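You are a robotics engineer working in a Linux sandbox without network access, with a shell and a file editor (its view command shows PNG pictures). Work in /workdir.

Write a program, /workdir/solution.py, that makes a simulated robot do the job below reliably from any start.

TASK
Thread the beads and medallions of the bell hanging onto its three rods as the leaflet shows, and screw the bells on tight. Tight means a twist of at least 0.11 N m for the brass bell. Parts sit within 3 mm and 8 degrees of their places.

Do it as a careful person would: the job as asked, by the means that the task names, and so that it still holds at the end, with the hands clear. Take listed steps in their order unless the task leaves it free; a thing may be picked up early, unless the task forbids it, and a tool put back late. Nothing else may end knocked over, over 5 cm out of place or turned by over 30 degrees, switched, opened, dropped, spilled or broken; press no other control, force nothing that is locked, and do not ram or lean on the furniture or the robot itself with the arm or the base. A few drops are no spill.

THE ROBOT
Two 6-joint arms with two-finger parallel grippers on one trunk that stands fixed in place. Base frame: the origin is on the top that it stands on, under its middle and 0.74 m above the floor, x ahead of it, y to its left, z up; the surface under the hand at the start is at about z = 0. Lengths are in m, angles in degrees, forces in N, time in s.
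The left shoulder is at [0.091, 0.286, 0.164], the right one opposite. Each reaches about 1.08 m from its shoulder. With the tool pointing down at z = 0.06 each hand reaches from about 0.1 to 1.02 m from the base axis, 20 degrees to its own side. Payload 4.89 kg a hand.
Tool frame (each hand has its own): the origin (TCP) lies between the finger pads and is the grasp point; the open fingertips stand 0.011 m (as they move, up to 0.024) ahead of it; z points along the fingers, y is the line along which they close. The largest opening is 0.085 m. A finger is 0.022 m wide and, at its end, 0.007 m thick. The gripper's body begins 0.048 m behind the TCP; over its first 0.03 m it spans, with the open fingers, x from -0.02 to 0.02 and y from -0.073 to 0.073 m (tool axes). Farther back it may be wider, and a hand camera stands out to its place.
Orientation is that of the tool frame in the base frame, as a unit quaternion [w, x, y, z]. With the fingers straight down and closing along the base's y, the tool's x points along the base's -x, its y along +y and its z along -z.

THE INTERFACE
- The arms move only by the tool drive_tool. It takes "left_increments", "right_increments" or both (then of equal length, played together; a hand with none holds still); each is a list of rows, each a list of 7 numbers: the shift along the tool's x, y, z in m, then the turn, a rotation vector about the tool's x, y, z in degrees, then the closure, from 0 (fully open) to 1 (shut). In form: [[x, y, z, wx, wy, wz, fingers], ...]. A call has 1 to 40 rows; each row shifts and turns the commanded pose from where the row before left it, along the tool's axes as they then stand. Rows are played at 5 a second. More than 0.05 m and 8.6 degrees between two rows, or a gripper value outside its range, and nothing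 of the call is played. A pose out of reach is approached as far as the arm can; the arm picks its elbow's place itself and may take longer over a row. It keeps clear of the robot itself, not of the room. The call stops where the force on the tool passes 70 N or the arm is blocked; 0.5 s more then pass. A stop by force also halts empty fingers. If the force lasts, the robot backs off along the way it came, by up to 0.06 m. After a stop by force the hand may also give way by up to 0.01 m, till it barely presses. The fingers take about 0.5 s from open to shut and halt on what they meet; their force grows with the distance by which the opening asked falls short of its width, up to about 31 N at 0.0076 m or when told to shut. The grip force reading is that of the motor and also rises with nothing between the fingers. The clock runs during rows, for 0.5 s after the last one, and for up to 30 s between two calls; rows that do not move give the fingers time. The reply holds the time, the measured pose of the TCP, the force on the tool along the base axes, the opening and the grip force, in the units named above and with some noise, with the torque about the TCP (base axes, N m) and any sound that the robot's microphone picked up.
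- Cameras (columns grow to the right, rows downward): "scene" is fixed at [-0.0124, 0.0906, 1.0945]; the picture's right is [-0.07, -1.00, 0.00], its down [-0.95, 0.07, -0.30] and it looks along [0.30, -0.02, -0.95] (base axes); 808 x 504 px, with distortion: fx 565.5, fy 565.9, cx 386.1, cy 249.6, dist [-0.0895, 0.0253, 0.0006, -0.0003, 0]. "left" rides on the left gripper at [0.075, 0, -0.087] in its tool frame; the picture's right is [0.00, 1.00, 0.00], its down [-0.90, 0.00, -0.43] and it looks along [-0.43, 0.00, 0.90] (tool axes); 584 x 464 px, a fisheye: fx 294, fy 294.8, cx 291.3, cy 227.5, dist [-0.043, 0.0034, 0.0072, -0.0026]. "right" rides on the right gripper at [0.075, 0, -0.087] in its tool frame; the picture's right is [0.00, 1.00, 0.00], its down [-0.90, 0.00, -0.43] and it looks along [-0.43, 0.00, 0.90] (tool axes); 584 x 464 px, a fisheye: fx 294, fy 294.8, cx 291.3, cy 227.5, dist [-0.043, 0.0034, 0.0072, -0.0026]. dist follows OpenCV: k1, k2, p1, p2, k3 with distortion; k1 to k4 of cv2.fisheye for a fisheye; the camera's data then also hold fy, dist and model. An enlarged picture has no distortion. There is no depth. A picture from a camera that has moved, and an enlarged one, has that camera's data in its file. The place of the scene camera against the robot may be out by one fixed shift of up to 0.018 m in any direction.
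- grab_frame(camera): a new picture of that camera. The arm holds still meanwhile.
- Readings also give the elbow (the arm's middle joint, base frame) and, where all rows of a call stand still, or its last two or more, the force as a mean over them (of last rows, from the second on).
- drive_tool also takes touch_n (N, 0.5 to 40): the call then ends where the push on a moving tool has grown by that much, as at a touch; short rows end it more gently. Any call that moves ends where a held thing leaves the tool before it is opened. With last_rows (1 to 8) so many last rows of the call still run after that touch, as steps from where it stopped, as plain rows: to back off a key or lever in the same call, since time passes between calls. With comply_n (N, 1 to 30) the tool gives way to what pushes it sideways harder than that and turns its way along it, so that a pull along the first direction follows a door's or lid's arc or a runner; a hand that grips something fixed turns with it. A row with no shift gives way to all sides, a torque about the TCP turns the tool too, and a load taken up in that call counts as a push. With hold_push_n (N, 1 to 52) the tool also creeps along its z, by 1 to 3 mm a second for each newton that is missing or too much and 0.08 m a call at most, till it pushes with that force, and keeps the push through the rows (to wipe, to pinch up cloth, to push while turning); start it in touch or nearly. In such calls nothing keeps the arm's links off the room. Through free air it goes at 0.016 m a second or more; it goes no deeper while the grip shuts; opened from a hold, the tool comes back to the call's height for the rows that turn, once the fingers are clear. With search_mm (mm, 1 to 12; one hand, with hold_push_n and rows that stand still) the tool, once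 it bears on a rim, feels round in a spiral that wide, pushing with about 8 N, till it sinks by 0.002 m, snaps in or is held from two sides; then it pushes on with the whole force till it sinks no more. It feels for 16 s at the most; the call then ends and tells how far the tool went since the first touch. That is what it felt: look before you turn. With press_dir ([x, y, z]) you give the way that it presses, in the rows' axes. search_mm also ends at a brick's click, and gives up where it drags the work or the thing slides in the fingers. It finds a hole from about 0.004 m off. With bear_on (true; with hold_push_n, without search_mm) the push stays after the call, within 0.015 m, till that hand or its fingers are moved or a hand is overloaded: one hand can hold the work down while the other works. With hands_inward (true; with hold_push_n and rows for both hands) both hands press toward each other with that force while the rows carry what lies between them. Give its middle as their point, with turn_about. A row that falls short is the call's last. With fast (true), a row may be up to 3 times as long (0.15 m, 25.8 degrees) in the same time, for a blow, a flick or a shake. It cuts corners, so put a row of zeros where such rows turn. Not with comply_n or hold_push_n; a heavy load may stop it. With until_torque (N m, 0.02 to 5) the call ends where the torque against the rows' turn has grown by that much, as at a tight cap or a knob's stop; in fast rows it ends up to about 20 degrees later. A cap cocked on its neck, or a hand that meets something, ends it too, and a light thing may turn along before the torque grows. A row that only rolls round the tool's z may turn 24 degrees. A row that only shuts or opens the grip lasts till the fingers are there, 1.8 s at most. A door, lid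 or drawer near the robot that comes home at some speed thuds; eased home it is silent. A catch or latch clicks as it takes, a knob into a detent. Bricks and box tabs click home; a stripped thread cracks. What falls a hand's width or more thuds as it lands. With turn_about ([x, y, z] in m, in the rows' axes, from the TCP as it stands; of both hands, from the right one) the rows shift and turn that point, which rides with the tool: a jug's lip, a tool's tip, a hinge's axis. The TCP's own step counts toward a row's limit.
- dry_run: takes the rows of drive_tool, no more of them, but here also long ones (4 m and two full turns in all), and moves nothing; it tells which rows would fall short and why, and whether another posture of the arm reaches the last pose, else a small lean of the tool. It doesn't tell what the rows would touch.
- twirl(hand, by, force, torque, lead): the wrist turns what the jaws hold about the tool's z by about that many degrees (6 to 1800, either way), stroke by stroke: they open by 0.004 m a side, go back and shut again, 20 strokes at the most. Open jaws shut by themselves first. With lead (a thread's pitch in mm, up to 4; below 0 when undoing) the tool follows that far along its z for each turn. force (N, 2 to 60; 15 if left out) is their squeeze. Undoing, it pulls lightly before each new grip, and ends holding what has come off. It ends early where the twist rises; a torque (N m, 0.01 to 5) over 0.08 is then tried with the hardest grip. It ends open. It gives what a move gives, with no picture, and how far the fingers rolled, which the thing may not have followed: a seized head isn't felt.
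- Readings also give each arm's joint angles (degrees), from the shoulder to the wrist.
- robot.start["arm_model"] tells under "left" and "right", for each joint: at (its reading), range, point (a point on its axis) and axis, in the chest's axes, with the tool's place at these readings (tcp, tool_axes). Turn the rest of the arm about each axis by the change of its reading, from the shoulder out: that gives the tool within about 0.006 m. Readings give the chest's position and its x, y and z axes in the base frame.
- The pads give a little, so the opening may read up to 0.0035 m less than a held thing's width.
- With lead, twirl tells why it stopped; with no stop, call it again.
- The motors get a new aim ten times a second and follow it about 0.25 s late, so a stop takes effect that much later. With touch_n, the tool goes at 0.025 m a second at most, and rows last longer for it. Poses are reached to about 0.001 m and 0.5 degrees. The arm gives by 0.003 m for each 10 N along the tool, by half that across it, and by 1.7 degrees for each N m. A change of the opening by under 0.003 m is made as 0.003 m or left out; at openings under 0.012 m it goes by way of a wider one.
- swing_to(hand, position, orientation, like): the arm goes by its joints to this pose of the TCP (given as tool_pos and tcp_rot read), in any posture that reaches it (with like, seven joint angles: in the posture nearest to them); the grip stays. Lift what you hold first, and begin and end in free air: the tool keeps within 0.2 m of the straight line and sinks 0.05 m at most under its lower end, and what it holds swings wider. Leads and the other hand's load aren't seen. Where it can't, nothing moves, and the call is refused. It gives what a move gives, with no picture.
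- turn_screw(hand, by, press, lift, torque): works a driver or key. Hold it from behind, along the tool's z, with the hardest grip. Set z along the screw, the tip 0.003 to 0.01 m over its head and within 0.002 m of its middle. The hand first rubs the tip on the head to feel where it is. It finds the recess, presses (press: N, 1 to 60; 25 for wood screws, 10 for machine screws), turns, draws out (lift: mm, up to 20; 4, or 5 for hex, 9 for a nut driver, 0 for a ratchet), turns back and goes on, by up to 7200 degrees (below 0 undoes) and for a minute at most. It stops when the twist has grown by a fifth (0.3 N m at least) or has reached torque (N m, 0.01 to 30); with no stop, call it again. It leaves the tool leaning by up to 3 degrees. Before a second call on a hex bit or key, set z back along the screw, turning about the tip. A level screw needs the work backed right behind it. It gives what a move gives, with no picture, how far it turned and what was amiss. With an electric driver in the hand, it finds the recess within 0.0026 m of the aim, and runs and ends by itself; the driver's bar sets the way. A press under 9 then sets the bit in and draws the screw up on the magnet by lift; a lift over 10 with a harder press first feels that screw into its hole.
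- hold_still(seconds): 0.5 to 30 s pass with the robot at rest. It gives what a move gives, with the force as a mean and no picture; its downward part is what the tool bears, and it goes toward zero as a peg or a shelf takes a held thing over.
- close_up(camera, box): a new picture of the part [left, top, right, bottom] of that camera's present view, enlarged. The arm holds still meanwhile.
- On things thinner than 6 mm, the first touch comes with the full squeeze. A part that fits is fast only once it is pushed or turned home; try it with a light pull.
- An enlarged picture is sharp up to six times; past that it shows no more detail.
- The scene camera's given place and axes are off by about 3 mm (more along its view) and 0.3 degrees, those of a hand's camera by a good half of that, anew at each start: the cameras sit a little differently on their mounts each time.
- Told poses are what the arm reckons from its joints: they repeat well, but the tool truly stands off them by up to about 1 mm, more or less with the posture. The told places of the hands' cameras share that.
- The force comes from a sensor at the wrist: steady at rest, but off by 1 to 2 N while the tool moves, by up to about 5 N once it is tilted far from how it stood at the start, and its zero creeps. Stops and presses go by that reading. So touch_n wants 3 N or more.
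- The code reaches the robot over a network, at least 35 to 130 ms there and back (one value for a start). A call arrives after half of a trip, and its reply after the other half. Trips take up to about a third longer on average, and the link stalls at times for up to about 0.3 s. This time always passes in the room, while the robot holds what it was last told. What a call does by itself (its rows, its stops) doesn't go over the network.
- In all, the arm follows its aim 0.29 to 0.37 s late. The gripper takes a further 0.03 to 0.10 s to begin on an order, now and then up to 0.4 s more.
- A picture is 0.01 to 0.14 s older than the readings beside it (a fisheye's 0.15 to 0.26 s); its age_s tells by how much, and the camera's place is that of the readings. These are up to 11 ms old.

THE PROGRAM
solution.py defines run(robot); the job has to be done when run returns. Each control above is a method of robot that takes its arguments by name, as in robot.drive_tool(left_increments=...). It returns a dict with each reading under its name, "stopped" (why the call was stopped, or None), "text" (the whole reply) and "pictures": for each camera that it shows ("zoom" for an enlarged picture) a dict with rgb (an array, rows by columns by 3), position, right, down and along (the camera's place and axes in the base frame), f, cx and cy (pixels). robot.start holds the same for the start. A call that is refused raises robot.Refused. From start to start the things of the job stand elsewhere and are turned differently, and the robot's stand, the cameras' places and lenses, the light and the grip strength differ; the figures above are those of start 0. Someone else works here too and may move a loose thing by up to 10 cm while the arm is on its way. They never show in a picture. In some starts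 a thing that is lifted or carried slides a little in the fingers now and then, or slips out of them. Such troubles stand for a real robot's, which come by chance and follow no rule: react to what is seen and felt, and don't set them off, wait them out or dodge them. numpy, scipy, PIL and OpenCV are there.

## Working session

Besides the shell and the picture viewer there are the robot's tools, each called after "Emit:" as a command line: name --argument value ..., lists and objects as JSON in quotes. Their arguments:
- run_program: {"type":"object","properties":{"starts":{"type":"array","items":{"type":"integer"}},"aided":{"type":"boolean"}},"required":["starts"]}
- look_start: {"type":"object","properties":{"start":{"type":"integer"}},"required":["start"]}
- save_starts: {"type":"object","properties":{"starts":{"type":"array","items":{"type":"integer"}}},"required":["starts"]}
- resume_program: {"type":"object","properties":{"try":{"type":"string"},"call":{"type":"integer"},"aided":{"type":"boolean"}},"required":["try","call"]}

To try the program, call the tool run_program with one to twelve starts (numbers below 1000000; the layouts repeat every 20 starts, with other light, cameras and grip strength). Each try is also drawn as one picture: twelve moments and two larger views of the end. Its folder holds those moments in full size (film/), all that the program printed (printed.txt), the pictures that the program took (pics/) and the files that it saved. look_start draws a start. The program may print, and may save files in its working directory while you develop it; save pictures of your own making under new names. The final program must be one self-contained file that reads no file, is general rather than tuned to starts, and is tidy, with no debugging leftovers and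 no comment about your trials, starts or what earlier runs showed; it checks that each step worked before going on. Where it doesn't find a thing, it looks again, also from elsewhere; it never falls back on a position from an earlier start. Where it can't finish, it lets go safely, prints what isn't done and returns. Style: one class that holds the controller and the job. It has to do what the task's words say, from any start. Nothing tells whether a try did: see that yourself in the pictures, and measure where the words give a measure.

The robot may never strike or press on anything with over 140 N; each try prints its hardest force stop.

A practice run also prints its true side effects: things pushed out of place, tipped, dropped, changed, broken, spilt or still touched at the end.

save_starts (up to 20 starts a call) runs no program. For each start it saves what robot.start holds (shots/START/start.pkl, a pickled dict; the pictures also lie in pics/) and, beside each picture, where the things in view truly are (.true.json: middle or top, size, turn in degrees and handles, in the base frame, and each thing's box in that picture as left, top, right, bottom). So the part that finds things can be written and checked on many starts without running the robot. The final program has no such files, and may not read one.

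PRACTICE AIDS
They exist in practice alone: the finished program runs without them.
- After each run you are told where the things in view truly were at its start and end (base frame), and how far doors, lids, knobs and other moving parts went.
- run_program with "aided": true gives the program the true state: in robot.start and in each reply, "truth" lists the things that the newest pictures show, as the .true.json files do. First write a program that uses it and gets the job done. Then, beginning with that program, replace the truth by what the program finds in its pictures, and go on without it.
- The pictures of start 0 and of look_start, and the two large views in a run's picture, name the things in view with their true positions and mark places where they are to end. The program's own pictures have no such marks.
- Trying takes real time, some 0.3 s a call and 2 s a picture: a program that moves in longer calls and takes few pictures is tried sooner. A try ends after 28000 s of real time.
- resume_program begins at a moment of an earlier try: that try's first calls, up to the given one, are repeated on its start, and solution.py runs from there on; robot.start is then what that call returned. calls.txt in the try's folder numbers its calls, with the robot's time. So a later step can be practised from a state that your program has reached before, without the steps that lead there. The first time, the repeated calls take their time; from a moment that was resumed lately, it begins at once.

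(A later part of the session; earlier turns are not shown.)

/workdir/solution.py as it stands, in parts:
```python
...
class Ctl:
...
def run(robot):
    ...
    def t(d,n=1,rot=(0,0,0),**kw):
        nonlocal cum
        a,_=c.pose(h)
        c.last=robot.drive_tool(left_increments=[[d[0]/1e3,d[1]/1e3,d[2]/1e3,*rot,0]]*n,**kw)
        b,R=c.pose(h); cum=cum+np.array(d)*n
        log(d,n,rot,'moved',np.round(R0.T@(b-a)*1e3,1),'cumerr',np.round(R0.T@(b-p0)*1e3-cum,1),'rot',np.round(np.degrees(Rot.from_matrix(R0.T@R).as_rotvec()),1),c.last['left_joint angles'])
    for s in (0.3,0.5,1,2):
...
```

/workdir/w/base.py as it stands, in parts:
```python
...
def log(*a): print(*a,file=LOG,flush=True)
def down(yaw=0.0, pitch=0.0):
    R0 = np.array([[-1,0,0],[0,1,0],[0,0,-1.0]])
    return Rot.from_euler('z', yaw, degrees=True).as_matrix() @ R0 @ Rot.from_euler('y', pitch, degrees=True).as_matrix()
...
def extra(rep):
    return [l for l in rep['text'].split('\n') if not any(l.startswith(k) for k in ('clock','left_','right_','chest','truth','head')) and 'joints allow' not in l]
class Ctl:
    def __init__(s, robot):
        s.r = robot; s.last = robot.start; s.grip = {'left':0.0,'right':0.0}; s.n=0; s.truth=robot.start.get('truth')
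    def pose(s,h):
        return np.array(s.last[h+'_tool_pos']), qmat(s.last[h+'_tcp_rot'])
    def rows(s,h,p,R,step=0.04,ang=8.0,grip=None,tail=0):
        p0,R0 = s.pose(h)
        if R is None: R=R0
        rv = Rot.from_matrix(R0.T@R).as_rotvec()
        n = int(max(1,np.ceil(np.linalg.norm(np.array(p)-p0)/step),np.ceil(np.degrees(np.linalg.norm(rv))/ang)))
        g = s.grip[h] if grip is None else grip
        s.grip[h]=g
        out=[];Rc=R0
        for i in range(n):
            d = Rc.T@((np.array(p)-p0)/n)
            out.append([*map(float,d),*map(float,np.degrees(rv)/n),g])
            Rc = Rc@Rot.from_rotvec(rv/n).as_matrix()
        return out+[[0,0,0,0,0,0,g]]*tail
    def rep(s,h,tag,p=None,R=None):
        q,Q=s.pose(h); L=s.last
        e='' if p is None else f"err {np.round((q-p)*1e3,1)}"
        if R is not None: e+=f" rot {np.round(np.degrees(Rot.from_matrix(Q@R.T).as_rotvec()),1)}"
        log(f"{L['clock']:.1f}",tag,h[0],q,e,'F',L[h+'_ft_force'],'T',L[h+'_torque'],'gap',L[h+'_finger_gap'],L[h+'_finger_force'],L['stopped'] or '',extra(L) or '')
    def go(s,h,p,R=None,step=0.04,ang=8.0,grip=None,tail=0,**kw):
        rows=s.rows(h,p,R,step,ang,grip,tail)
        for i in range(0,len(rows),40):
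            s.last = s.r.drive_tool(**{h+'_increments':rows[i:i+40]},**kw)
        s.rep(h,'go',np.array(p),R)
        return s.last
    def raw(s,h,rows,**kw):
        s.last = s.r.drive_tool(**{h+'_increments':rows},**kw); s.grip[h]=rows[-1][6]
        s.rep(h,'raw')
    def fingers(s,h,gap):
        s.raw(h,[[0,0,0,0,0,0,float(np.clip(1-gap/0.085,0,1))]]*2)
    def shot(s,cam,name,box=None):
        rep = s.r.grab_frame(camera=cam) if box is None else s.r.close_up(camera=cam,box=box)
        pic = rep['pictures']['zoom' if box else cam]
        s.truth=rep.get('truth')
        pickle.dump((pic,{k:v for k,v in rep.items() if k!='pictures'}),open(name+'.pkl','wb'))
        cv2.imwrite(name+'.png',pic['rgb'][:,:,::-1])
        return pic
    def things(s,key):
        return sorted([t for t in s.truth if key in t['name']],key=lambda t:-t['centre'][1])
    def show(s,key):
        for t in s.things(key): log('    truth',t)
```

```bash
cd /workdir; python3 - <<'EOF'
s=open('w/base.py').read()
s=s.replace("s.n=0; s.truth","s.n=0; s.cmd={h:s.pose(h) for h in s.grip}; s.truth")
s=s.replace("p0,R0 = s.pose(h)\n        if R is None","p0,R0 = s.cmd[h]\n        if R is None")
s=s.replace("""        s.rep(h,'go',np.array(p),R)
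""","""        s.cmd[h]=(np.array(p,float),s.cmd[h][1] if R is None else R)
        if s.last['stopped'] or np.linalg.norm(s.pose(h)[0]-p)>0.002: s.sync(h)
        s.rep(h,'go',np.array(p),R)
""")
s=s.replace("    def raw(","    def sync(s,h): s.cmd[h]=s.pose(h)\n    def raw(")
open('w/base.py','w').write(s)
EOF
cat w/base.py > solution.py; cat >> solution.py <<'EOF'

def run(robot):
    c=Ctl(robot)
    T0=list(c.truth)
    def th(key): return sorted([t for t in T0 if key in t['name']],key=lambda t:-t['centre'][1])
    bar=np.array(th('hanger bar')[0]['centre']); tip=np.array([bar[0],bar[1]+0.08,0.135])
    ZB=[220,150,364,330]
    def place(h,t,zg,yaw,opening,end,name):
        p=np.array(t['centre']); foot=t['foot_top_z'][0]
        c.go(h,[p[0],p[1],0.22],down(yaw),grip=1-opening/0.085)
        c.go(h,[p[0],p[1],zg],down(yaw),step=0.025)
        c.shot(h,name+'_pre',ZB)
        c.fingers(h,0)
        c.shot(h,name+'_grip',ZB)
        ahead=zg-foot
        c.go(h,[p[0],p[1],0.22],down(yaw))
        yw=round(yaw/90)*90
        c.go(h,[tip[0],tip[1],0.22],down(yw))
        c.go(h,[tip[0],tip[1],0.135+ahead+0.006],down(yw))
        c.shot(h,name+'_over',ZB); c.show(t['name'])
        c.go(h,[tip[0],tip[1],end(ahead)],down(yw),step=0.004,touch_n=4)
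        c.shot(h,name+'_on',ZB); c.show(t['name'])
        if name=='bell': return
        c.fingers(h,opening)
        c.go(h,[tip[0],tip[1],0.2],down(yw))
        c.shot(h,name+'_after',[220,100,364,280]); c.show(t['name']); c.show('hanger')
    c.go('right',[0.36,-0.35,0.36],down(0))
    place('left',th('green')[0],0.033,0,0.045,lambda a:0.092,'green')
    c.go('left',[0.33,0.3,0.3],down(0))
    m=th('blue')[0]
    place('right',m,0.052,m['yaw']+180,0.04,lambda a:0.055+a,'med')
    c.go('right',[0.36,-0.35,0.3],down(0))
    place('left',th('yellow')[0],0.035,0,0.045,lambda a:0.099+a,'yellow')
    c.go('left',[0.33,0.3,0.3],down(0))
    place('right',th('brass')[0],0.046,0,0.05,lambda a:0.12+a,'bell')
EOF
```

```text
(no output)
```

Emit:
run_program --starts '[0]' --aided true

```text
start 0: the program ran to its end; ended at 70 s after 57 calls; force stops 0; side effects: bs bell1 is still touched; picture: runs/006_start0/film.png
truly, at the start (base frame, m): green round bead middle [0.285, 0.27, 0.015], turned -90.0 degrees; blue mirror medallion middle [0.341, -0.34, 0.027], turned -95.0 degrees; yellow barrel bead middle [0.347, 0.27, 0.018], turned -90.0 degrees; yellow barrel bead middle [0.285, 0.204, 0.018], turned -90.0 degrees; orange mirror medallion middle [0.346, -0.274, 0.027], turned -95.0 degrees; pink round bead middle [0.347, 0.204, 0.015], turned -90.0 degrees; green round bead middle [0.285, 0.138, 0.015], turned -90.0 degrees; blue mirror medallion middle [0.335, -0.405, 0.027], turned -95.0 degrees; yellow barrel bead middle [0.347, 0.138, 0.018], turned -90.0 degrees; brass bell middle [0.284, -0.269, 0.024], turned -95.0 degrees; brass bell middle [0.279, -0.335, 0.024], turned -95.0 degrees; brass bell middle [0.273, -0.4, 0.024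], turned -95.0 degrees; hanger bar middle [0.295, -0.08, 0.076], turned -90.0 degrees; bell hanging leaflet middle [0.55, -0.34, 0.133], turned -91.0 degrees; bead bar holder middle [0.295, -0.08, 0.014], turned -90.0 degrees; bead tray middle [0.316, 0.204, 0.007], turned -90.0 degrees
truly, at the end (base frame, m): green round bead middle [0.294, 0.0, 0.049], turned -90.0 degrees; blue mirror medallion middle [0.294, 0.001, 0.081], turned -90.0 degrees; yellow barrel bead middle [0.295, 0.0, 0.116], turned -90.0 degrees; yellow barrel bead middle [0.285, 0.204, 0.018], turned -90.0 degrees; orange mirror medallion middle [0.345, -0.274, 0.027], turned -95.0 degrees; pink round bead middle [0.347, 0.204, 0.015], turned -90.0 degrees; green round bead middle [0.285, 0.138, 0.015], turned -90.0 degrees; blue mirror medallion middle [0.335, -0.405, 0.027], turned -95.0 degrees; yellow barrel bead middle [0.347, 0.138, 0.018], turned -90.0 degrees; brass bell middle [0.295, 0.0, 0.15], turned -95.0 degrees; brass bell middle [0.278, -0.335, 0.024], turned -95.0 degrees; brass bell middle [0.273, -0.4, 0.024], turned -95.0 degrees; hanger bar middle [0.295, -0.08, 0.076], turned -90.0 degrees; bead bar holder middle [0.295, -0.08, 0.014], turned -90.0 degrees; bead tray middle [0.316, 0.204, 0.007], turned -90.0 degrees; bell tray middle [0.309, -0.337, 0.007], turned -95.0 degrees
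```

```bash
cd /workdir; cat runs/006_start0/log.txt | sed "s/'name': //; s/'size'[^]]*], //" | cut -c1-260; tail -3 runs/006_start0/calls.txt
```

```text
2.1 go r [ 0.359  -0.3501  0.3606] err [-1.  -0.1  0.6] rot [ 0.2 -0.2 -0.1] F [0.7, 0.5, 0.5] T [-0.09, 0.11, 0.01] gap 0.0853 0.0  
4.6 go l [0.2843 0.2702 0.2201] err [-0.7  0.2  0.1] rot [ 0.1 -0.1  0. ] F [-0.3, 0.5, -0.8] T [-0.04, -0.03, 0.01] gap 0.0452 0.0  
6.8 go l [0.2846 0.2701 0.0331] err [-0.4  0.1  0.1] rot [0.  0.1 0. ] F [0.0, -0.3, 0.3] T [0.04, -0.01, 0.0] gap 0.0452 0.1  
8.2 raw l [0.2846 0.2701 0.0332]  F [0.0, -0.3, 0.5] T [0.05, -0.01, 0.0] gap 0.0224 30.2  
9.9 go l [0.2845 0.27   0.2202] err [-0.5  0.   0.2] rot [0. 0. 0.] F [0.7, -0.5, -1.1] T [0.08, 0.11, -0.01] gap 0.0224 30.4  
12.0 go l [ 0.2943 -0.0007  0.2204] err [-0.7 -0.7  0.4] rot [0. 0. 0.] F [-0.3, 0.0, 0.0] T [-0.01, -0.03, 0.0] gap 0.0224 30.5  
13.1 go l [ 0.2947 -0.0002  0.1692] err [-0.3 -0.2  0.2] rot [0. 0. 0.] F [0.4, 0.1, 0.1] T [-0.02, 0.05, 0.01] gap 0.0224 30.6  
    truth {'green round bead', 'centre': [0.285, 0.138, 0.015], 'yaw': -90.0, 'tilt': 0, 'foot_top_z': [0.005, 0.025]}
    truth {'green round bead', 'centre': [0.295, 0.0, 0.151], 'yaw': -90.0, 'tilt': 1, 'foot_top_z': [0.141, 0.161]}
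17.8 go l [ 0.2945 -0.0004  0.091 ] err [-0.5 -0.4 -1. ] rot [0. 0. 0.] F [-0.1, -0.4, -0.2] T [0.06, 0.0, 0.01] gap 0.0224 30.9  
    truth {'green round bead', 'centre': [0.285, 0.138, 0.015], 'yaw': -90.0, 'tilt': 0, 'foot_top_z': [0.005, 0.025]}
    truth {'green round bead', 'centre': [0.295, -0.001, 0.073], 'yaw': -90.0, 'tilt': 1, 'foot_top_z': [0.063, 0.083]}
19.2 raw l [ 0.2945 -0.0004  0.0909]  F [0.0, -0.3, 0.2] T [0.04, 0.01, 0.01] gap 0.0449 0.1  
20.4 go l [ 0.2944 -0.0005  0.1999] err [-0.6 -0.5 -0.1] rot [-0.1  0.   0. ] F [0.8, 0.1, -0.3] T [0.01, 0.11, 0.0] gap 0.0449 0.1  
    truth {'green round bead', 'centre': [0.285, 0.138, 0.015], 'yaw': -90.0, 'tilt': 0, 'foot_top_z': [0.005, 0.025]}
    truth {'green round bead', 'centre': [0.295, -0.001, 0.049], 'yaw': -90.0, 'tilt': 0, 'foot_top_z': [0.039, 0.059]}
    truth {'hanger bar', 'centre': [0.295, -0.08, 0.076], 'yaw': -90.0, 'tilt': 0, 'foot_top_z': [0.017, 0.135]}
22.8 go l [0.3291 0.2997 0.2992] err [-0.9 -0.3 -0.8] rot [-0.3  0.   0. ] F [-0.2, -0.5, -0.6] T [0.08, -0.04, -0.03] gap 0.0449 0.1  
25.7 go r [ 0.3407 -0.3401  0.221 ] err [-0.3 -0.1  1. ] rot [-0.1 -0.1  0.1] F [0.5, 0.2, 0.3] T [-0.03, 0.08, 0.03] gap 0.0394 0.1  
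27.8 go r [ 0.3402 -0.3403  0.0529] err [-0.8 -0.3  0.9] rot [-0.1  0.1  0.1] F [0.4, 0.1, 0.5] T [-0.02, 0.08, 0.03] gap 0.0394 0.0  
29.2 raw r [ 0.3402 -0.3404  0.053 ]  F [0.3, 0.0, 0.8] T [0.0, 0.07, 0.02] gap 0.016 31.0  
30.9 go r [ 0.3401 -0.3403  0.2208] err [-0.9 -0.3  0.8] rot [-0.1  0.1  0.1] F [0.0, 0.0, -0.6] T [0.0, 0.01, 0.02] gap 0.016 30.8  
33.4 go r [0.2942 0.     0.2208] err [-0.8  0.   0.8] rot [-0.2  0.   0.2] F [0.3, -0.4, 0.3] T [0.03, 0.04, 0.01] gap 0.016 30.3  
34.2 go r [0.2943 0.     0.1884] err [-0.7  0.   0.4] rot [-0.1  0.1  0.2] F [0.7, 0.0, 0.2] T [-0.01, 0.11, 0.01] gap 0.016 30.6  
    truth {'blue mirror medallion', 'centre': [0.294, 0.001, 0.162], 'yaw': -90.0, 'tilt': 0, 'foot_top_z': [0.14, 0.184]}
    truth {'blue mirror medallion', 'centre': [0.335, -0.405, 0.027], 'yaw': -95.0, 'tilt': 0, 'foot_top_z': [0.005, 0.049]}
35.7 go r [ 0.2944 -0.0002  0.1819] err [-0.6 -0.2 79.9] rot [-0.1  0.1  0.2] F [0.1, -0.2, -0.4] T [0.0, 0.01, 0.01] gap 0.016 30.8 stopped in row 4 (right hand): the force on the tool changed by as much as was asked; the commanded pose now lies on the row's 
    truth {'blue mirror medallion', 'centre': [0.294, 0.001, 0.156], 'yaw': -90.0, 'tilt': 0, 'foot_top_z': [0.134, 0.178]}
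    truth {'blue mirror medallion', 'centre': [0.335, -0.405, 0.027], 'yaw': -95.0, 'tilt': 0, 'foot_top_z': [0.005, 0.049]}
37.0 raw r [ 0.2944 -0.0002  0.1819]  F [-0.1, -0.2, 0.0] T [-0.01, 0.0, 0.01] gap 0.0405 0.0  
37.9 go r [ 0.2944 -0.0004  0.2004] err [-0.6 -0.4  0.4] rot [-0.2  0.   0.2] F [0.6, 0.2, 0.1] T [-0.04, 0.08, 0.01] gap 0.0405 0.1  
    truth {'blue mirror medallion', 'centre': [0.296, 0.0, 0.081], 'yaw': -90.0, 'tilt': 0, 'foot_top_z': [0.059, 0.103]}
    truth {'blue mirror medallion', 'centre': [0.335, -0.405, 0.027], 'yaw': -95.0, 'tilt': 0, 'foot_top_z': [0.005, 0.049]}
    truth {'hanger bar', 'centre': [0.295, -0.08, 0.076], 'yaw': -90.0, 'tilt': 0, 'foot_top_z': [0.017, 0.135]}
41.0 go r [ 0.3587 -0.3504  0.2993] err [-1.3 -0.4 -0.7] rot [0.5 0.  0. ] F [-0.1, 0.2, 0.3] T [-0.07, -0.01, 0.0] gap 0.0405 0.0  
42.3 go l [0.3465 0.2696 0.2189] err [-0.5 -0.4 -1.1] rot [0.1 0.1 0. ] F [-0.2, 0.4, -0.4] T [-0.05, -0.02, 0.02] gap 0.0449 0.1  
44.6 go l [0.3462 0.2696 0.0346] err [-0.8 -0.4 -0.4] rot [0.  0.1 0. ] F [0.1, -0.1, -0.8] T [0.03, 0.02, 0.01] gap 0.0449 0.1  
45.9 raw l [0.3462 0.2696 0.0347]  F [-0.1, 0.0, -1.0] T [0.03, 0.0, 0.02] gap 0.0224 31.3  
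47.7 go l [0.346  0.2697 0.2198] err [-1.  -0.3 -0.2] rot [0. 0. 0.] F [-0.8, -0.1, -0.9] T [0.01, -0.11, 0.0] gap 0.0224 30.8  
49.7 go l [ 0.2942 -0.0005  0.2196] err [-0.8 -0.5 -0.4] rot [ 0.   0.  -0.1] F [-0.2, 0.2, -0.3] T [-0.03, -0.01, -0.01] gap 0.0224 30.6  
50.8 go l [ 0.2943 -0.0007  0.1704] err [-0.7 -0.7 -0.6] rot [0. 0. 0.] F [-0.4, -0.1, 0.2] T [0.02, -0.06, 0.01] gap 0.0224 31.2  
    truth {'yellow barrel bead', 'centre': [0.285, 0.204, 0.018], 'yaw': -90.0, 'tilt': 0, 'foot_top_z': [0.005, 0.031]}
    truth {'yellow barrel bead', 'centre': [0.347, 0.138, 0.018], 'yaw': -90.0, 'tilt': 0, 'foot_top_z': [0.005, 0.031]}
    truth {'yellow barrel bead', 'centre': [0.295, -0.001, 0.154], 'yaw': -90.0, 'tilt': 0, 'foot_top_z': [0.141, 0.167]}
53.9 go l [ 0.2946 -0.0006  0.1327] err [-0.4 -0.6  3.7] rot [0. 0. 0.] F [-0.2, 0.7, 1.5] T [-0.09, -0.01, 0.01] gap 0.0224 30.4 stopped in row 11 (left hand): the force on the tool changed by as much as was asked; the commanded pose now lies on the row's lin
    truth {'yellow barrel bead', 'centre': [0.285, 0.204, 0.018], 'yaw': -90.0, 'tilt': 0, 'foot_top_z': [0.005, 0.031]}
    truth {'yellow barrel bead', 'centre': [0.347, 0.138, 0.018], 'yaw': -90.0, 'tilt': 0, 'foot_top_z': [0.005, 0.031]}
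    truth {'yellow barrel bead', 'centre': [0.295, -0.001, 0.116], 'yaw': -90.0, 'tilt': 0, 'foot_top_z': [0.103, 0.129]}
55.2 raw l [ 0.2946 -0.0006  0.1326]  F [-0.2, 0.6, 1.0] T [-0.09, 0.0, 0.0] gap 0.0452 0.1  
56.3 go l [0.2946 0.0002 0.2003] err [-0.4  0.2  0.3] rot [-0.1 -0.1  0. ] F [0.0, 0.2, -0.8] T [-0.02, 0.02, -0.01] gap 0.0452 0.1  
    truth {'yellow barrel bead', 'centre': [0.285, 0.204, 0.018], 'yaw': -90.0, 'tilt': 0, 'foot_top_z': [0.005, 0.031]}
    truth {'yellow barrel bead', 'centre': [0.347, 0.138, 0.018], 'yaw': -90.0, 'tilt': 0, 'foot_top_z': [0.005, 0.031]}
    truth {'yellow barrel bead', 'centre': [0.295, -0.001, 0.116], 'yaw': -90.0, 'tilt': 0, 'foot_top_z': [0.103, 0.129]}
    truth {'hanger bar', 'centre': [0.295, -0.08, 0.076], 'yaw': -90.0, 'tilt': 0, 'foot_top_z': [0.017, 0.135]}
58.6 go l [0.33   0.3    0.2992] err [ 0.   0.  -0.8] rot [-0.3  0.   0. ] F [0.2, -0.9, -0.5] T [0.14, 0.03, 0.0] gap 0.0452 0.1  
60.1 go r [ 0.2832 -0.2693  0.219 ] err [-0.8 -0.3 -1. ] rot [ 0.  -0.3  0. ] F [0.2, -0.1, 0.0] T [0.0, 0.02, 0.01] gap 0.0503 0.2  
62.2 go r [ 0.2843 -0.269   0.0448] err [ 0.3  0.  -1.2] rot [ 0.1 -0.1  0. ] F [0.0, -0.2, 0.4] T [0.01, 0.0, 0.02] gap 0.0503 0.1  
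63.5 raw r [ 0.2837 -0.2691  0.045 ]  F [1.4, -0.2, 0.7] T [-0.01, -0.08, 0.01] gap 0.0303 30.8  
65.2 go r [ 0.2828 -0.2691  0.2185] err [-1.2 -0.1 -1.5] rot [ 0.1 -0.2  0. ] F [0.0, -0.3, -0.5] T [0.02, 0.01, -0.01] gap 0.0303 31.0  
67.3 go r [0.294  0.0001 0.2185] err [-1.   0.1 -1.5] rot [ 0.1 -0.2  0.1] F [-0.4, -0.1, -0.2] T [-0.01, -0.04, 0.0] gap 0.0303 30.7  
68.2 go r [ 0.2943 -0.0012  0.18  ] err [-0.7 -1.2 -1. ] rot [ 0.1 -0.3  0. ] F [0.1, 0.1, 0.2] T [-0.03, 0.03, 0.02] gap 0.0303 31.0  
    truth {'brass bell', 'centre': [0.294, -0.001, 0.159], 'yaw': -95.0, 'tilt': 0, 'foot_top_z': [0.141, 0.177]}
    truth {'brass bell', 'centre': [0.278, -0.335, 0.024], 'yaw': -95.0, 'tilt': 0, 'foot_top_z': [0.006, 0.042]}
    truth {'brass bell', 'centre': [0.273, -0.4, 0.024], 'yaw': -95.0, 'tilt': 0, 'foot_top_z': [0.006, 0.042]}
69.8 go r [ 0.2948 -0.0003  0.1708] err [-0.2 -0.3 10.8] rot [ 0.  -0.3  0. ] F [0.5, -0.2, 1.1] T [-0.03, 0.04, 0.02] gap 0.0303 30.9 stopped in row 5 (right hand): the force on the tool changed by as much as was asked; the commanded pose now lies on the row'
    truth {'brass bell', 'centre': [0.295, 0.0, 0.15], 'yaw': -95.0, 'tilt': 0, 'foot_top_z': [0.132, 0.168]}
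    truth {'brass bell', 'centre': [0.278, -0.335, 0.024], 'yaw': -95.0, 'tilt': 0, 'foot_top_z': [0.006, 0.042]}
    truth {'brass bell', 'centre': [0.273, -0.4, 0.024], 'yaw': -95.0, 'tilt': 0, 'foot_top_z': [0.006, 0.042]}
55 68.2 s close_up
56 69.8 s drive_tool
57 69.8 s close_up
```

```bash
cd /workdir; cat > w/mont.py <<'EOF'
import sys,cv2,numpy as np
def mont(files,out,cols=4,size=400,label=True):
    ims=[]
    for f in files:
        im=cv2.imread(f) if isinstance(f,str) else f
        s=size/im.shape[1]; im=cv2.resize(im,None,fx=s,fy=s,interpolation=cv2.INTER_AREA if s<1 else cv2.INTER_CUBIC)
        if label and isinstance(f,str): cv2.putText(im,f.split('/')[-1][:-4],(4,14),0,0.45,(255,0,255),1)
        ims.append(im)
    h=max(i.shape[0] for i in ims); ims=[cv2.copyMakeBorder(i,0,h-i.shape[0],0,size-i.shape[1],0) for i in ims]
    while len(ims)%cols: ims.append(ims[0]*0)
    cv2.imwrite(out,np.vstack([np.hstack(ims[k:k+cols]) for k in range(0,len(ims),cols)]))
if __name__=='__main__':
    mont(sys.argv[3:],'/workdir/w/a.png',int(sys.argv[1]),int(sys.argv[2]))
EOF
cd runs/006_start0; python3 ../../w/mont.py 4 400 {green,med,yellow,bell}_{pre,grip,over,on}.png; grep 'stopped in' log.txt | head -1 | cut -c100-
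```

```text
 [0.0, 0.01, 0.01] gap 0.016 30.8 stopped in row 4 (right hand): the force on the tool changed by as much as was asked; the commanded pose now lies on the row's line, as far along as the tool got ["stopped in row 4 (right hand): the force on the tool changed by as much as was asked; the commanded pose now lies on the row's line, as far along as the tool got"]
```

View /workdir/w/a.png

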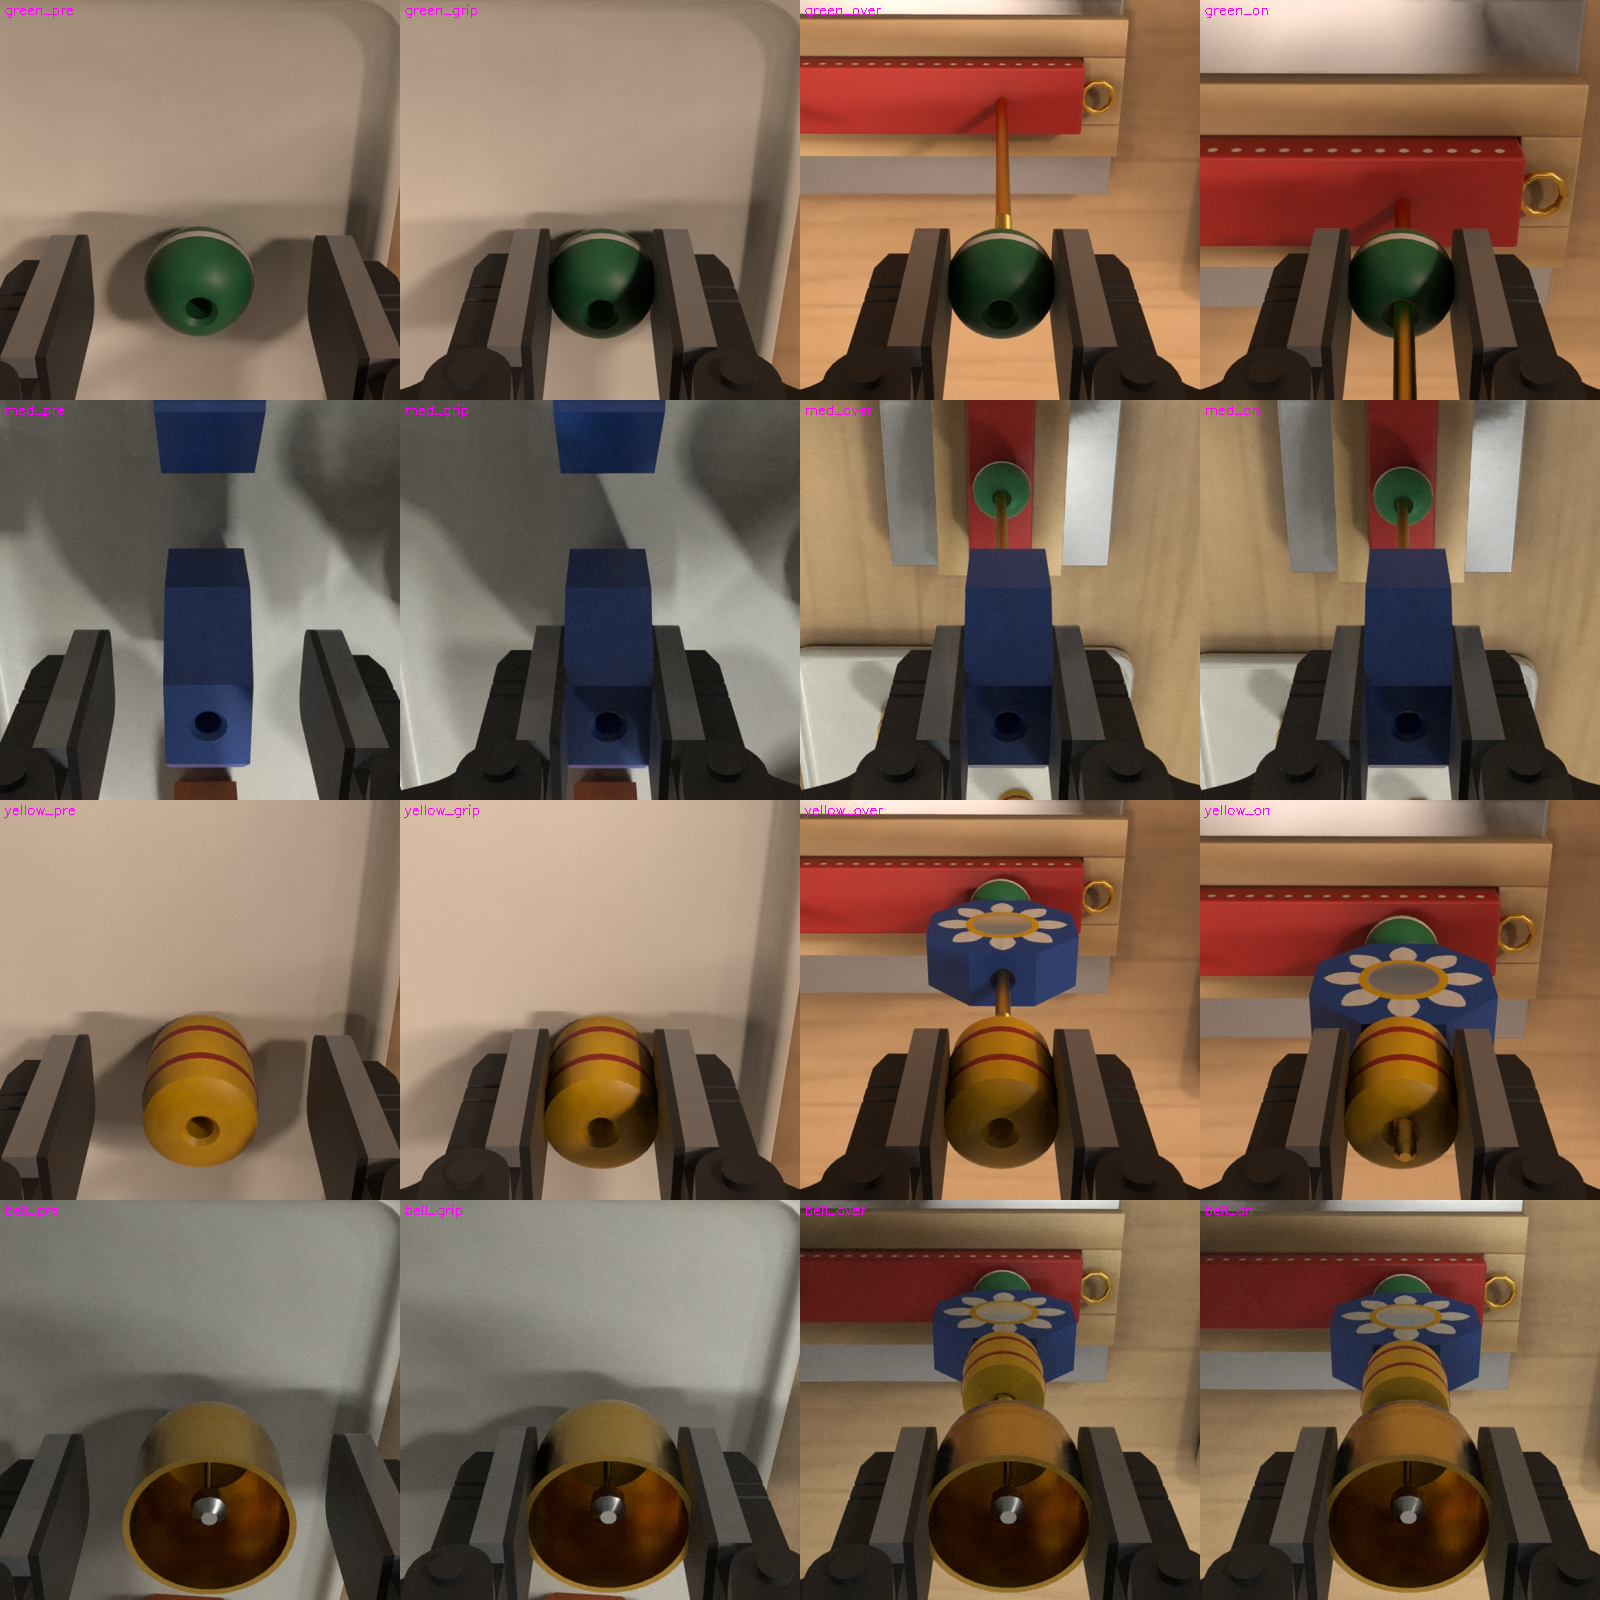

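```bash
cd /workdir; cat w/base.py > solution.py; cat >> solution.py <<'EOF'

def run(robot):
    c=Ctl(robot); h='right'; c.grip[h]=1.0
    ZB=[220,100,364,330]
    for k in range(8):
        c.last=robot.twirl(hand=h,by=360,force=15,torque=0.13,lead=1.0); c.sync(h); c.rep(h,'twirl')
        log(c.last[h+'_joint angles'],[k for k in c.last if not k.startswith(('left','right'))])
        c.shot(h,f'tw{k}',ZB); c.show('brass'); log(c.things('blue')[0],c.things('yellow')[-1])
        if 'twist' in c.last['text'] and 'no ' not in c.last['text']: break
    log(c.last['text'][-900:])
EOF
```

```text
(no output)
```

Emit:
resume_program --try "runs/006_start0" --call 57 --aided true

```text
start 0: the program ran to its end; ended at 199 s after 10 calls; force stops 0; side effects: none; picture: runs/007_start0/film.png
truly, at the start (base frame, m): green round bead middle [0.285, 0.27, 0.015], turned -90.0 degrees; blue mirror medallion middle [0.341, -0.34, 0.027], turned -95.0 degrees; yellow barrel bead middle [0.347, 0.27, 0.018], turned -90.0 degrees; yellow barrel bead middle [0.285, 0.204, 0.018], turned -90.0 degrees; orange mirror medallion middle [0.346, -0.274, 0.027], turned -95.0 degrees; pink round bead middle [0.347, 0.204, 0.015], turned -90.0 degrees; green round bead middle [0.285, 0.138, 0.015], turned -90.0 degrees; blue mirror medallion middle [0.335, -0.405, 0.027], turned -95.0 degrees; yellow barrel bead middle [0.347, 0.138, 0.018], turned -90.0 degrees; brass bell middle [0.284, -0.269, 0.024], turned -95.0 degrees; brass bell middle [0.279, -0.335, 0.024], turned -95.0 degrees; brass bell middle [0.273, -0.4, 0.024], turned -95.0 degrees; hanger bar middle [0.295, -0.08, 0.076], turned -90.0 degrees; bell hanging leaflet middle [0.55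, -0.34, 0.133], turned -91.0 degrees; bead bar holder middle [0.295, -0.08, 0.014], turned -90.0 degrees; bead tray middle [0.316, 0.204, 0.007], turned -90.0 degrees
truly, at the end (base frame, m): green round bead middle [0.295, 0.0, 0.049], turned -90.0 degrees; blue mirror medallion middle [0.295, 0.0, 0.081], turned -90.0 degrees; yellow barrel bead middle [0.295, 0.0, 0.116], turned -90.0 degrees; yellow barrel bead middle [0.285, 0.204, 0.018], turned -90.0 degrees; orange mirror medallion middle [0.345, -0.274, 0.027], turned -95.0 degrees; pink round bead middle [0.347, 0.204, 0.015], turned -90.0 degrees; green round bead middle [0.285, 0.138, 0.015], turned -90.0 degrees; blue mirror medallion middle [0.335, -0.405, 0.027], turned -95.0 degrees; yellow barrel bead middle [0.347, 0.138, 0.018], turned -90.0 degrees; brass bell middle [0.295, 0.0, 0.147], turned -108.0 degrees; brass bell middle [0.278, -0.335, 0.024], turned -95.0 degrees; brass bell middle [0.273, -0.4, 0.024], turned -95.0 degrees; hanger bar middle [0.295, -0.08, 0.076], turned -90.0 degrees; bead bar holder middle [0.295, -0.08, 0.014], turned -90.0 degrees; bead tray middle [0.316, 0.204, 0.007], turned -90.0 degrees; bell tray middle [0.309, -0.337, 0.007], turned -95.0 degrees
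```

```bash
cd /workdir; d=$(ls -d runs/* | tail -1); echo $d; cat $d/log.txt | grep -v "0.024]" | sed "s/'name': //g; s/'size'[^]]*], //g" | cut -c1-600 | head -40
```

```text
runs/007_start0
98.9 twirl r [0.2947 0.     0.1697]  F [0.2, 0.0, 0.6] T [-0.01, 0.03, 0.01] gap 0.0452 0.0  ['fingers rolled: 360.0', 'strokes: 4']
[44.6, 1.4, 0.0, 115.7, 117.7, 90.0, 44.5] ['stopped', 'text', 'clock', 'chest position', 'chest axes', 'fingers rolled', 'strokes', 'truth', 'pictures']
    truth {'brass bell', 'centre': [0.295, 0.001, 0.149], 'yaw': -94.0, 'tilt': 0, 'foot_top_z': [0.131, 0.167]}
{'blue mirror medallion', 'centre': [0.294, 0.001, 0.081], 'yaw': -90.0, 'tilt': 0, 'foot_top_z': [0.059, 0.103]} {'yellow barrel bead', 'centre': [0.294, 0.0, 0.116], 'yaw': -90.0, 'tilt': 0, 'foot_top_z': [0.103, 0.129]}
128.4 twirl r [ 0.2948 -0.0005  0.1696]  F [0.1, 0.3, 0.2] T [-0.04, 0.02, -0.02] gap 0.0452 0.1  ['fingers rolled: 360.0', 'strokes: 4']
[44.5, 1.1, 0.0, 116.0, 118.2, 89.8, 44.6] ['stopped', 'text', 'clock', 'chest position', 'chest axes', 'fingers rolled', 'strokes', 'truth', 'pictures']
    truth {'brass bell', 'centre': [0.295, 0.0, 0.148], 'yaw': -95.0, 'tilt': 0, 'foot_top_z': [0.13, 0.166]}
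{'blue mirror medallion', 'centre': [0.295, 0.0, 0.081], 'yaw': -90.0, 'tilt': 0, 'foot_top_z': [0.059, 0.103]} {'yellow barrel bead', 'centre': [0.295, 0.0, 0.116], 'yaw': -90.0, 'tilt': 0, 'foot_top_z': [0.103, 0.129]}
157.8 twirl r [ 0.2946 -0.0004  0.1692]  F [0.2, 0.0, -0.1] T [-0.02, 0.03, 0.01] gap 0.0452 0.1  ['fingers rolled: 360.0', 'strokes: 4']
[44.4, 1.1, 0.0, 116.2, 118.3, 89.7, 45.0] ['stopped', 'text', 'clock', 'chest position', 'chest axes', 'fingers rolled', 'strokes', 'truth', 'pictures']
    truth {'brass bell', 'centre': [0.295, 0.0, 0.148], 'yaw': -96.0, 'tilt': 0, 'foot_top_z': [0.13, 0.166]}
{'blue mirror medallion', 'centre': [0.295, 0.001, 0.081], 'yaw': -90.0, 'tilt': 0, 'foot_top_z': [0.059, 0.103]} {'yellow barrel bead', 'centre': [0.295, 0.0, 0.116], 'yaw': -90.0, 'tilt': 0, 'foot_top_z': [0.103, 0.129]}
186.9 twirl r [ 0.2941 -0.001   0.17  ]  F [-0.1, 0.3, 0.4] T [-0.06, 0.0, -0.01] gap 0.0452 0.0  ['fingers rolled: 360.0', 'strokes: 4']
[44.4, 0.7, 0.0, 116.7, 119.1, 89.6, 45.3] ['stopped', 'text', 'clock', 'chest position', 'chest axes', 'fingers rolled', 'strokes', 'truth', 'pictures']
    truth {'brass bell', 'centre': [0.295, 0.0, 0.147], 'yaw': -98.0, 'tilt': 0, 'foot_top_z': [0.129, 0.165]}
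{'blue mirror medallion', 'centre': [0.295, 0.0, 0.081], 'yaw': -90.0, 'tilt': 0, 'foot_top_z': [0.059, 0.103]} {'yellow barrel bead', 'centre': [0.295, 0.0, 0.116], 'yaw': -90.0, 'tilt': 0, 'foot_top_z': [0.103, 0.129]}
199.0 twirl r [ 0.2941 -0.0009  0.1702]  F [0.3, 0.1, 0.0] T [-0.06, 0.03, 0.0] gap 0.0452 0.1 the twist at the wrist rose to the torque asked for ['fingers rolled: 1.0', 'strokes: 2', 'stopped: the twist at the wrist rose to the torque asked for']
[44.4, 0.9, 0.0, 116.3, 118.5, 89.7, 52.8] ['stopped', 'text', 'clock', 'chest position', 'chest axes', 'fingers rolled', 'strokes', 'truth', 'pictures']
    truth {'brass bell', 'centre': [0.295, 0.0, 0.147], 'yaw': -108.0, 'tilt': 0, 'foot_top_z': [0.129, 0.165]}
{'blue mirror medallion', 'centre': [0.295, 0.0, 0.081], 'yaw': -90.0, 'tilt': 0, 'foot_top_z': [0.059, 0.103]} {'yellow barrel bead', 'centre': [0.295, 0.0, 0.116], 'yaw': -90.0, 'tilt': 0, 'foot_top_z': [0.103, 0.129]}
clock: 199.0
left_tool_pos: [0.3301, 0.2999, 0.2992]
left_tcp_rot: [0.0, 0.0, 1.0, 0.0]
left_ft_force: [0.1, -0.8, -0.9]
left_mean force: [0.17, -0.86, -0.84]
left_torque: [0.12, 0.03, 0.01]
left_finger_gap: 0.0452
left_finger_force: 0.1
left_joint angles: [-3.0, -32.4, 0.0, 119.7, 87.3, 90.0, -3.1]
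left_elbow: [-0.167, 0.401, 0.5229]
right_tool_pos: [0.2941, -0.0009, 0.1702]
right_tcp_rot: [0.005, 0.073, 0.997, 0.011]
right_ft_force: [0.3, 0.1, 0.0]
right_mean force: [0.07, 0.18, -0.1]
right_torque: [-0.06, 0.03, 0.0]
right_finger_gap: 0.0452
right_finger_force: 0.1
right_joint angles: [44.4, 0.9, 0.0, 116.3, 118.5, 89.7, 52.8]
right_elbow: [0.0602, -0.4099, 0.589]
chest position: [-0.0, 0.0001, 0.1639]
```

```bash
cd /workdir; tail -3 runs/007_start0/calls.txt; cat w/base.py > solution.py; cat >> solution.py <<'EOF'

def run(robot):
    c=Ctl(robot); h='right'; c.grip[h]=1-0.045/0.085
    ZB=[220,100,364,330]
    c.go(h,[0.295,0,0.169],down(0))
    c.last=robot.hold_still(seconds=1); c.rep(h,'hold')
    c.fingers(h,0)
    for k in range(30):
        c.last=robot.drive_tool(right_increments=[[0,0,0,0,0,2.0,1]])
        L=c.last
        s=''
        if k%3==2:
            c.shot(h,f'tw{k}',ZB); s=[(t['yaw'],t['centre'][2]) for t in c.truth if t['centre'][2]>0.04]
        log(k,L[h+'_joint angles'][6],L[h+'_torque'],L[h+'_ft_force'],extra(L),s)
EOF
```

```text
65 187.0 s close_up
66 199.0 s twirl
67 199.1 s close_up
```

Emit:
resume_program --try "runs/007_start0" --call 67 --aided true

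```text
start 0: the program ran to its end; ended at 230 s after 43 calls; force stops 0; side effects: bs bell1 is still touched; picture: runs/008_start0/film.png
truly, at the start (base frame, m): green round bead middle [0.285, 0.27, 0.015], turned -90.0 degrees; blue mirror medallion middle [0.341, -0.34, 0.027], turned -95.0 degrees; yellow barrel bead middle [0.347, 0.27, 0.018], turned -90.0 degrees; yellow barrel bead middle [0.285, 0.204, 0.018], turned -90.0 degrees; orange mirror medallion middle [0.346, -0.274, 0.027], turned -95.0 degrees; pink round bead middle [0.347, 0.204, 0.015], turned -90.0 degrees; green round bead middle [0.285, 0.138, 0.015], turned -90.0 degrees; blue mirror medallion middle [0.335, -0.405, 0.027], turned -95.0 degrees; yellow barrel bead middle [0.347, 0.138, 0.018], turned -90.0 degrees; brass bell middle [0.284, -0.269, 0.024], turned -95.0 degrees; brass bell middle [0.279, -0.335, 0.024], turned -95.0 degrees; brass bell middle [0.273, -0.4, 0.024], turned -95.0 degrees; hanger bar middle [0.295, -0.08, 0.076], turned -90.0 degrees; bell hanging leaflet middle [0.55, -0.34, 0.133], turned -91.0 degrees; bead bar holder middle [0.295, -0.08, 0.014], turned -90.0 degrees; bead tray middle [0.316, 0.204, 0.007], turned -90.0 degrees
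truly, at the end (base frame, m): green round bead middle [0.295, 0.0, 0.049], turned -91.0 degrees; blue mirror medallion middle [0.295, 0.0, 0.081], turned -92.0 degrees; yellow barrel bead middle [0.295, 0.0, 0.116], turned -92.0 degrees; yellow barrel bead middle [0.285, 0.204, 0.018], turned -90.0 degrees; orange mirror medallion middle [0.345, -0.274, 0.027], turned -95.0 degrees; pink round bead middle [0.347, 0.204, 0.015], turned -90.0 degrees; green round bead middle [0.285, 0.138, 0.015], turned -90.0 degrees; blue mirror medallion middle [0.335, -0.405, 0.027], turned -95.0 degrees; yellow barrel bead middle [0.347, 0.138, 0.018], turned -90.0 degrees; brass bell middle [0.295, 0.0, 0.147], turned -158.0 degrees; brass bell middle [0.278, -0.335, 0.024], turned -95.0 degrees; brass bell middle [0.273, -0.4, 0.024], turned -95.0 degrees; hanger bar middle [0.295, -0.08, 0.076], turned -90.0 degrees; bead bar holder middle [0.295, -0.08, 0.014], turned -90.0 degrees; bead tray middle [0.316, 0.204, 0.007], turned -90.0 degrees; bell tray middle [0.309, -0.337, 0.007], turned -95.0 degrees
```

```bash
cd /workdir; d=$(ls -d runs/* | tail -1); echo $d; cat $d/log.txt | cut -c1-300 | head -40
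```

```text
runs/008_start0
200.2 go r [ 0.2952 -0.0005  0.1693] err [ 0.2 -0.5  0.3] rot [ 0.2  0.1 -0.1] F [0.0, 0.1, 0.1] T [-0.05, -0.01, 0.01] gap 0.0452 0.0  
201.7 hold r [ 0.2952 -0.0006  0.1694]  F [0.1, 0.1, -0.2] T [-0.04, 0.01, 0.0] gap 0.0452 0.1  
203.0 raw r [ 0.2953 -0.0006  0.1695]  F [-0.3, 0.0, 0.2] T [-0.1, 0.05, 0.0] gap 0.0299 31.2  
0 46.4 [0.01, 0.0, 0.16] [0.4, -0.5, 0.1] [] 
1 48.2 [-0.02, 0.06, 0.16] [0.6, 0.0, 0.0] [] 
2 50.4 [-0.04, -0.05, 0.19] [0.0, -0.1, 0.6] [] [(-91.0, 0.049), (-91.0, 0.081), (-90.0, 0.116), (-113.0, 0.147), (-90.0, 0.076)]
3 52.4 [0.0, 0.06, 0.2] [0.8, -0.4, 0.0] [] 
4 54.4 [0.01, 0.09, 0.21] [0.6, -0.3, 0.2] [] 
5 56.4 [-0.12, -0.03, 0.22] [0.1, 0.2, 0.3] [] [(-91.0, 0.049), (-91.0, 0.081), (-90.0, 0.116), (-119.0, 0.147), (-90.0, 0.076)]
6 58.3 [-0.02, 0.03, 0.24] [0.5, -0.2, 0.5] [] 
7 60.2 [-0.03, 0.07, 0.24] [0.6, -0.1, 0.1] [] 
8 62.4 [-0.01, 0.06, 0.26] [0.6, -0.1, 0.4] [] [(-91.0, 0.049), (-91.0, 0.081), (-90.0, 0.116), (-125.0, 0.147), (-90.0, 0.076)]
9 64.2 [-0.03, -0.01, 0.29] [0.3, -0.4, 0.0] [] 
10 66.3 [-0.08, -0.03, 0.32] [0.1, 0.1, 0.4] [] 
11 68.1 [0.0, 0.08, 0.33] [0.6, -0.7, 0.4] [] [(-91.0, 0.049), (-91.0, 0.081), (-91.0, 0.116), (-131.0, 0.147), (-90.0, 0.076)]
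12 70.1 [-0.02, 0.06, 0.3] [0.7, -0.4, 0.3] [] 
13 72.3 [-0.04, 0.0, 0.34] [0.3, -0.1, 0.5] [] 
14 74.4 [-0.08, 0.02, 0.33] [0.2, -0.1, 0.8] [] [(-91.0, 0.049), (-91.0, 0.081), (-91.0, 0.116), (-136.0, 0.147), (-90.0, 0.076)]
15 76.2 [-0.05, -0.01, 0.33] [0.3, 0.1, 0.3] [] 
16 78.4 [-0.11, 0.07, 0.34] [0.3, 0.3, 0.4] [] 
17 80.3 [-0.1, 0.0, 0.38] [0.2, 0.4, 0.5] [] [(-91.0, 0.049), (-92.0, 0.081), (-91.0, 0.116), (-140.0, 0.147), (-90.0, 0.076)]
18 82.4 [-0.05, 0.01, 0.37] [0.0, 0.2, 0.8] [] 
19 84.4 [-0.07, 0.04, 0.39] [0.5, 0.3, 0.3] [] 
20 86.2 [-0.08, 0.01, 0.38] [0.6, 0.2, 0.2] [] [(-91.0, 0.049), (-92.0, 0.081), (-91.0, 0.116), (-145.0, 0.147), (-90.0, 0.076)]
21 88.1 [-0.02, 0.04, 0.42] [0.1, -0.4, 0.4] [] 
22 90.1 [-0.08, 0.03, 0.42] [0.5, 0.2, 0.7] [] 
23 92.2 [-0.01, 0.08, 0.41] [0.6, -0.3, 0.6] [] [(-91.0, 0.049), (-92.0, 0.081), (-91.0, 0.116), (-150.0, 0.147), (-90.0, 0.076)]
24 94.2 [-0.05, -0.01, 0.42] [0.1, -0.2, 0.4] [] 
25 96.1 [-0.03, 0.06, 0.4] [0.5, -0.3, 0.4] [] 
26 98.0 [-0.04, 0.08, 0.4] [0.8, 0.0, 0.3] [] [(-91.0, 0.049), (-92.0, 0.081), (-92.0, 0.116), (-154.0, 0.147), (-90.0, 0.076)]
27 100.0 [-0.03, 0.01, 0.44] [0.3, 0.2, 0.3] [] 
28 101.9 [-0.02, 0.02, 0.46] [0.4, 0.1, 0.4] [] 
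29 104.0 [-0.11, 0.03, 0.48] [0.6, 0.5, 0.6] [] [(-91.0, 0.049), (-92.0, 0.081), (-92.0, 0.116), (-158.0, 0.147), (-90.0, 0.076)]
```

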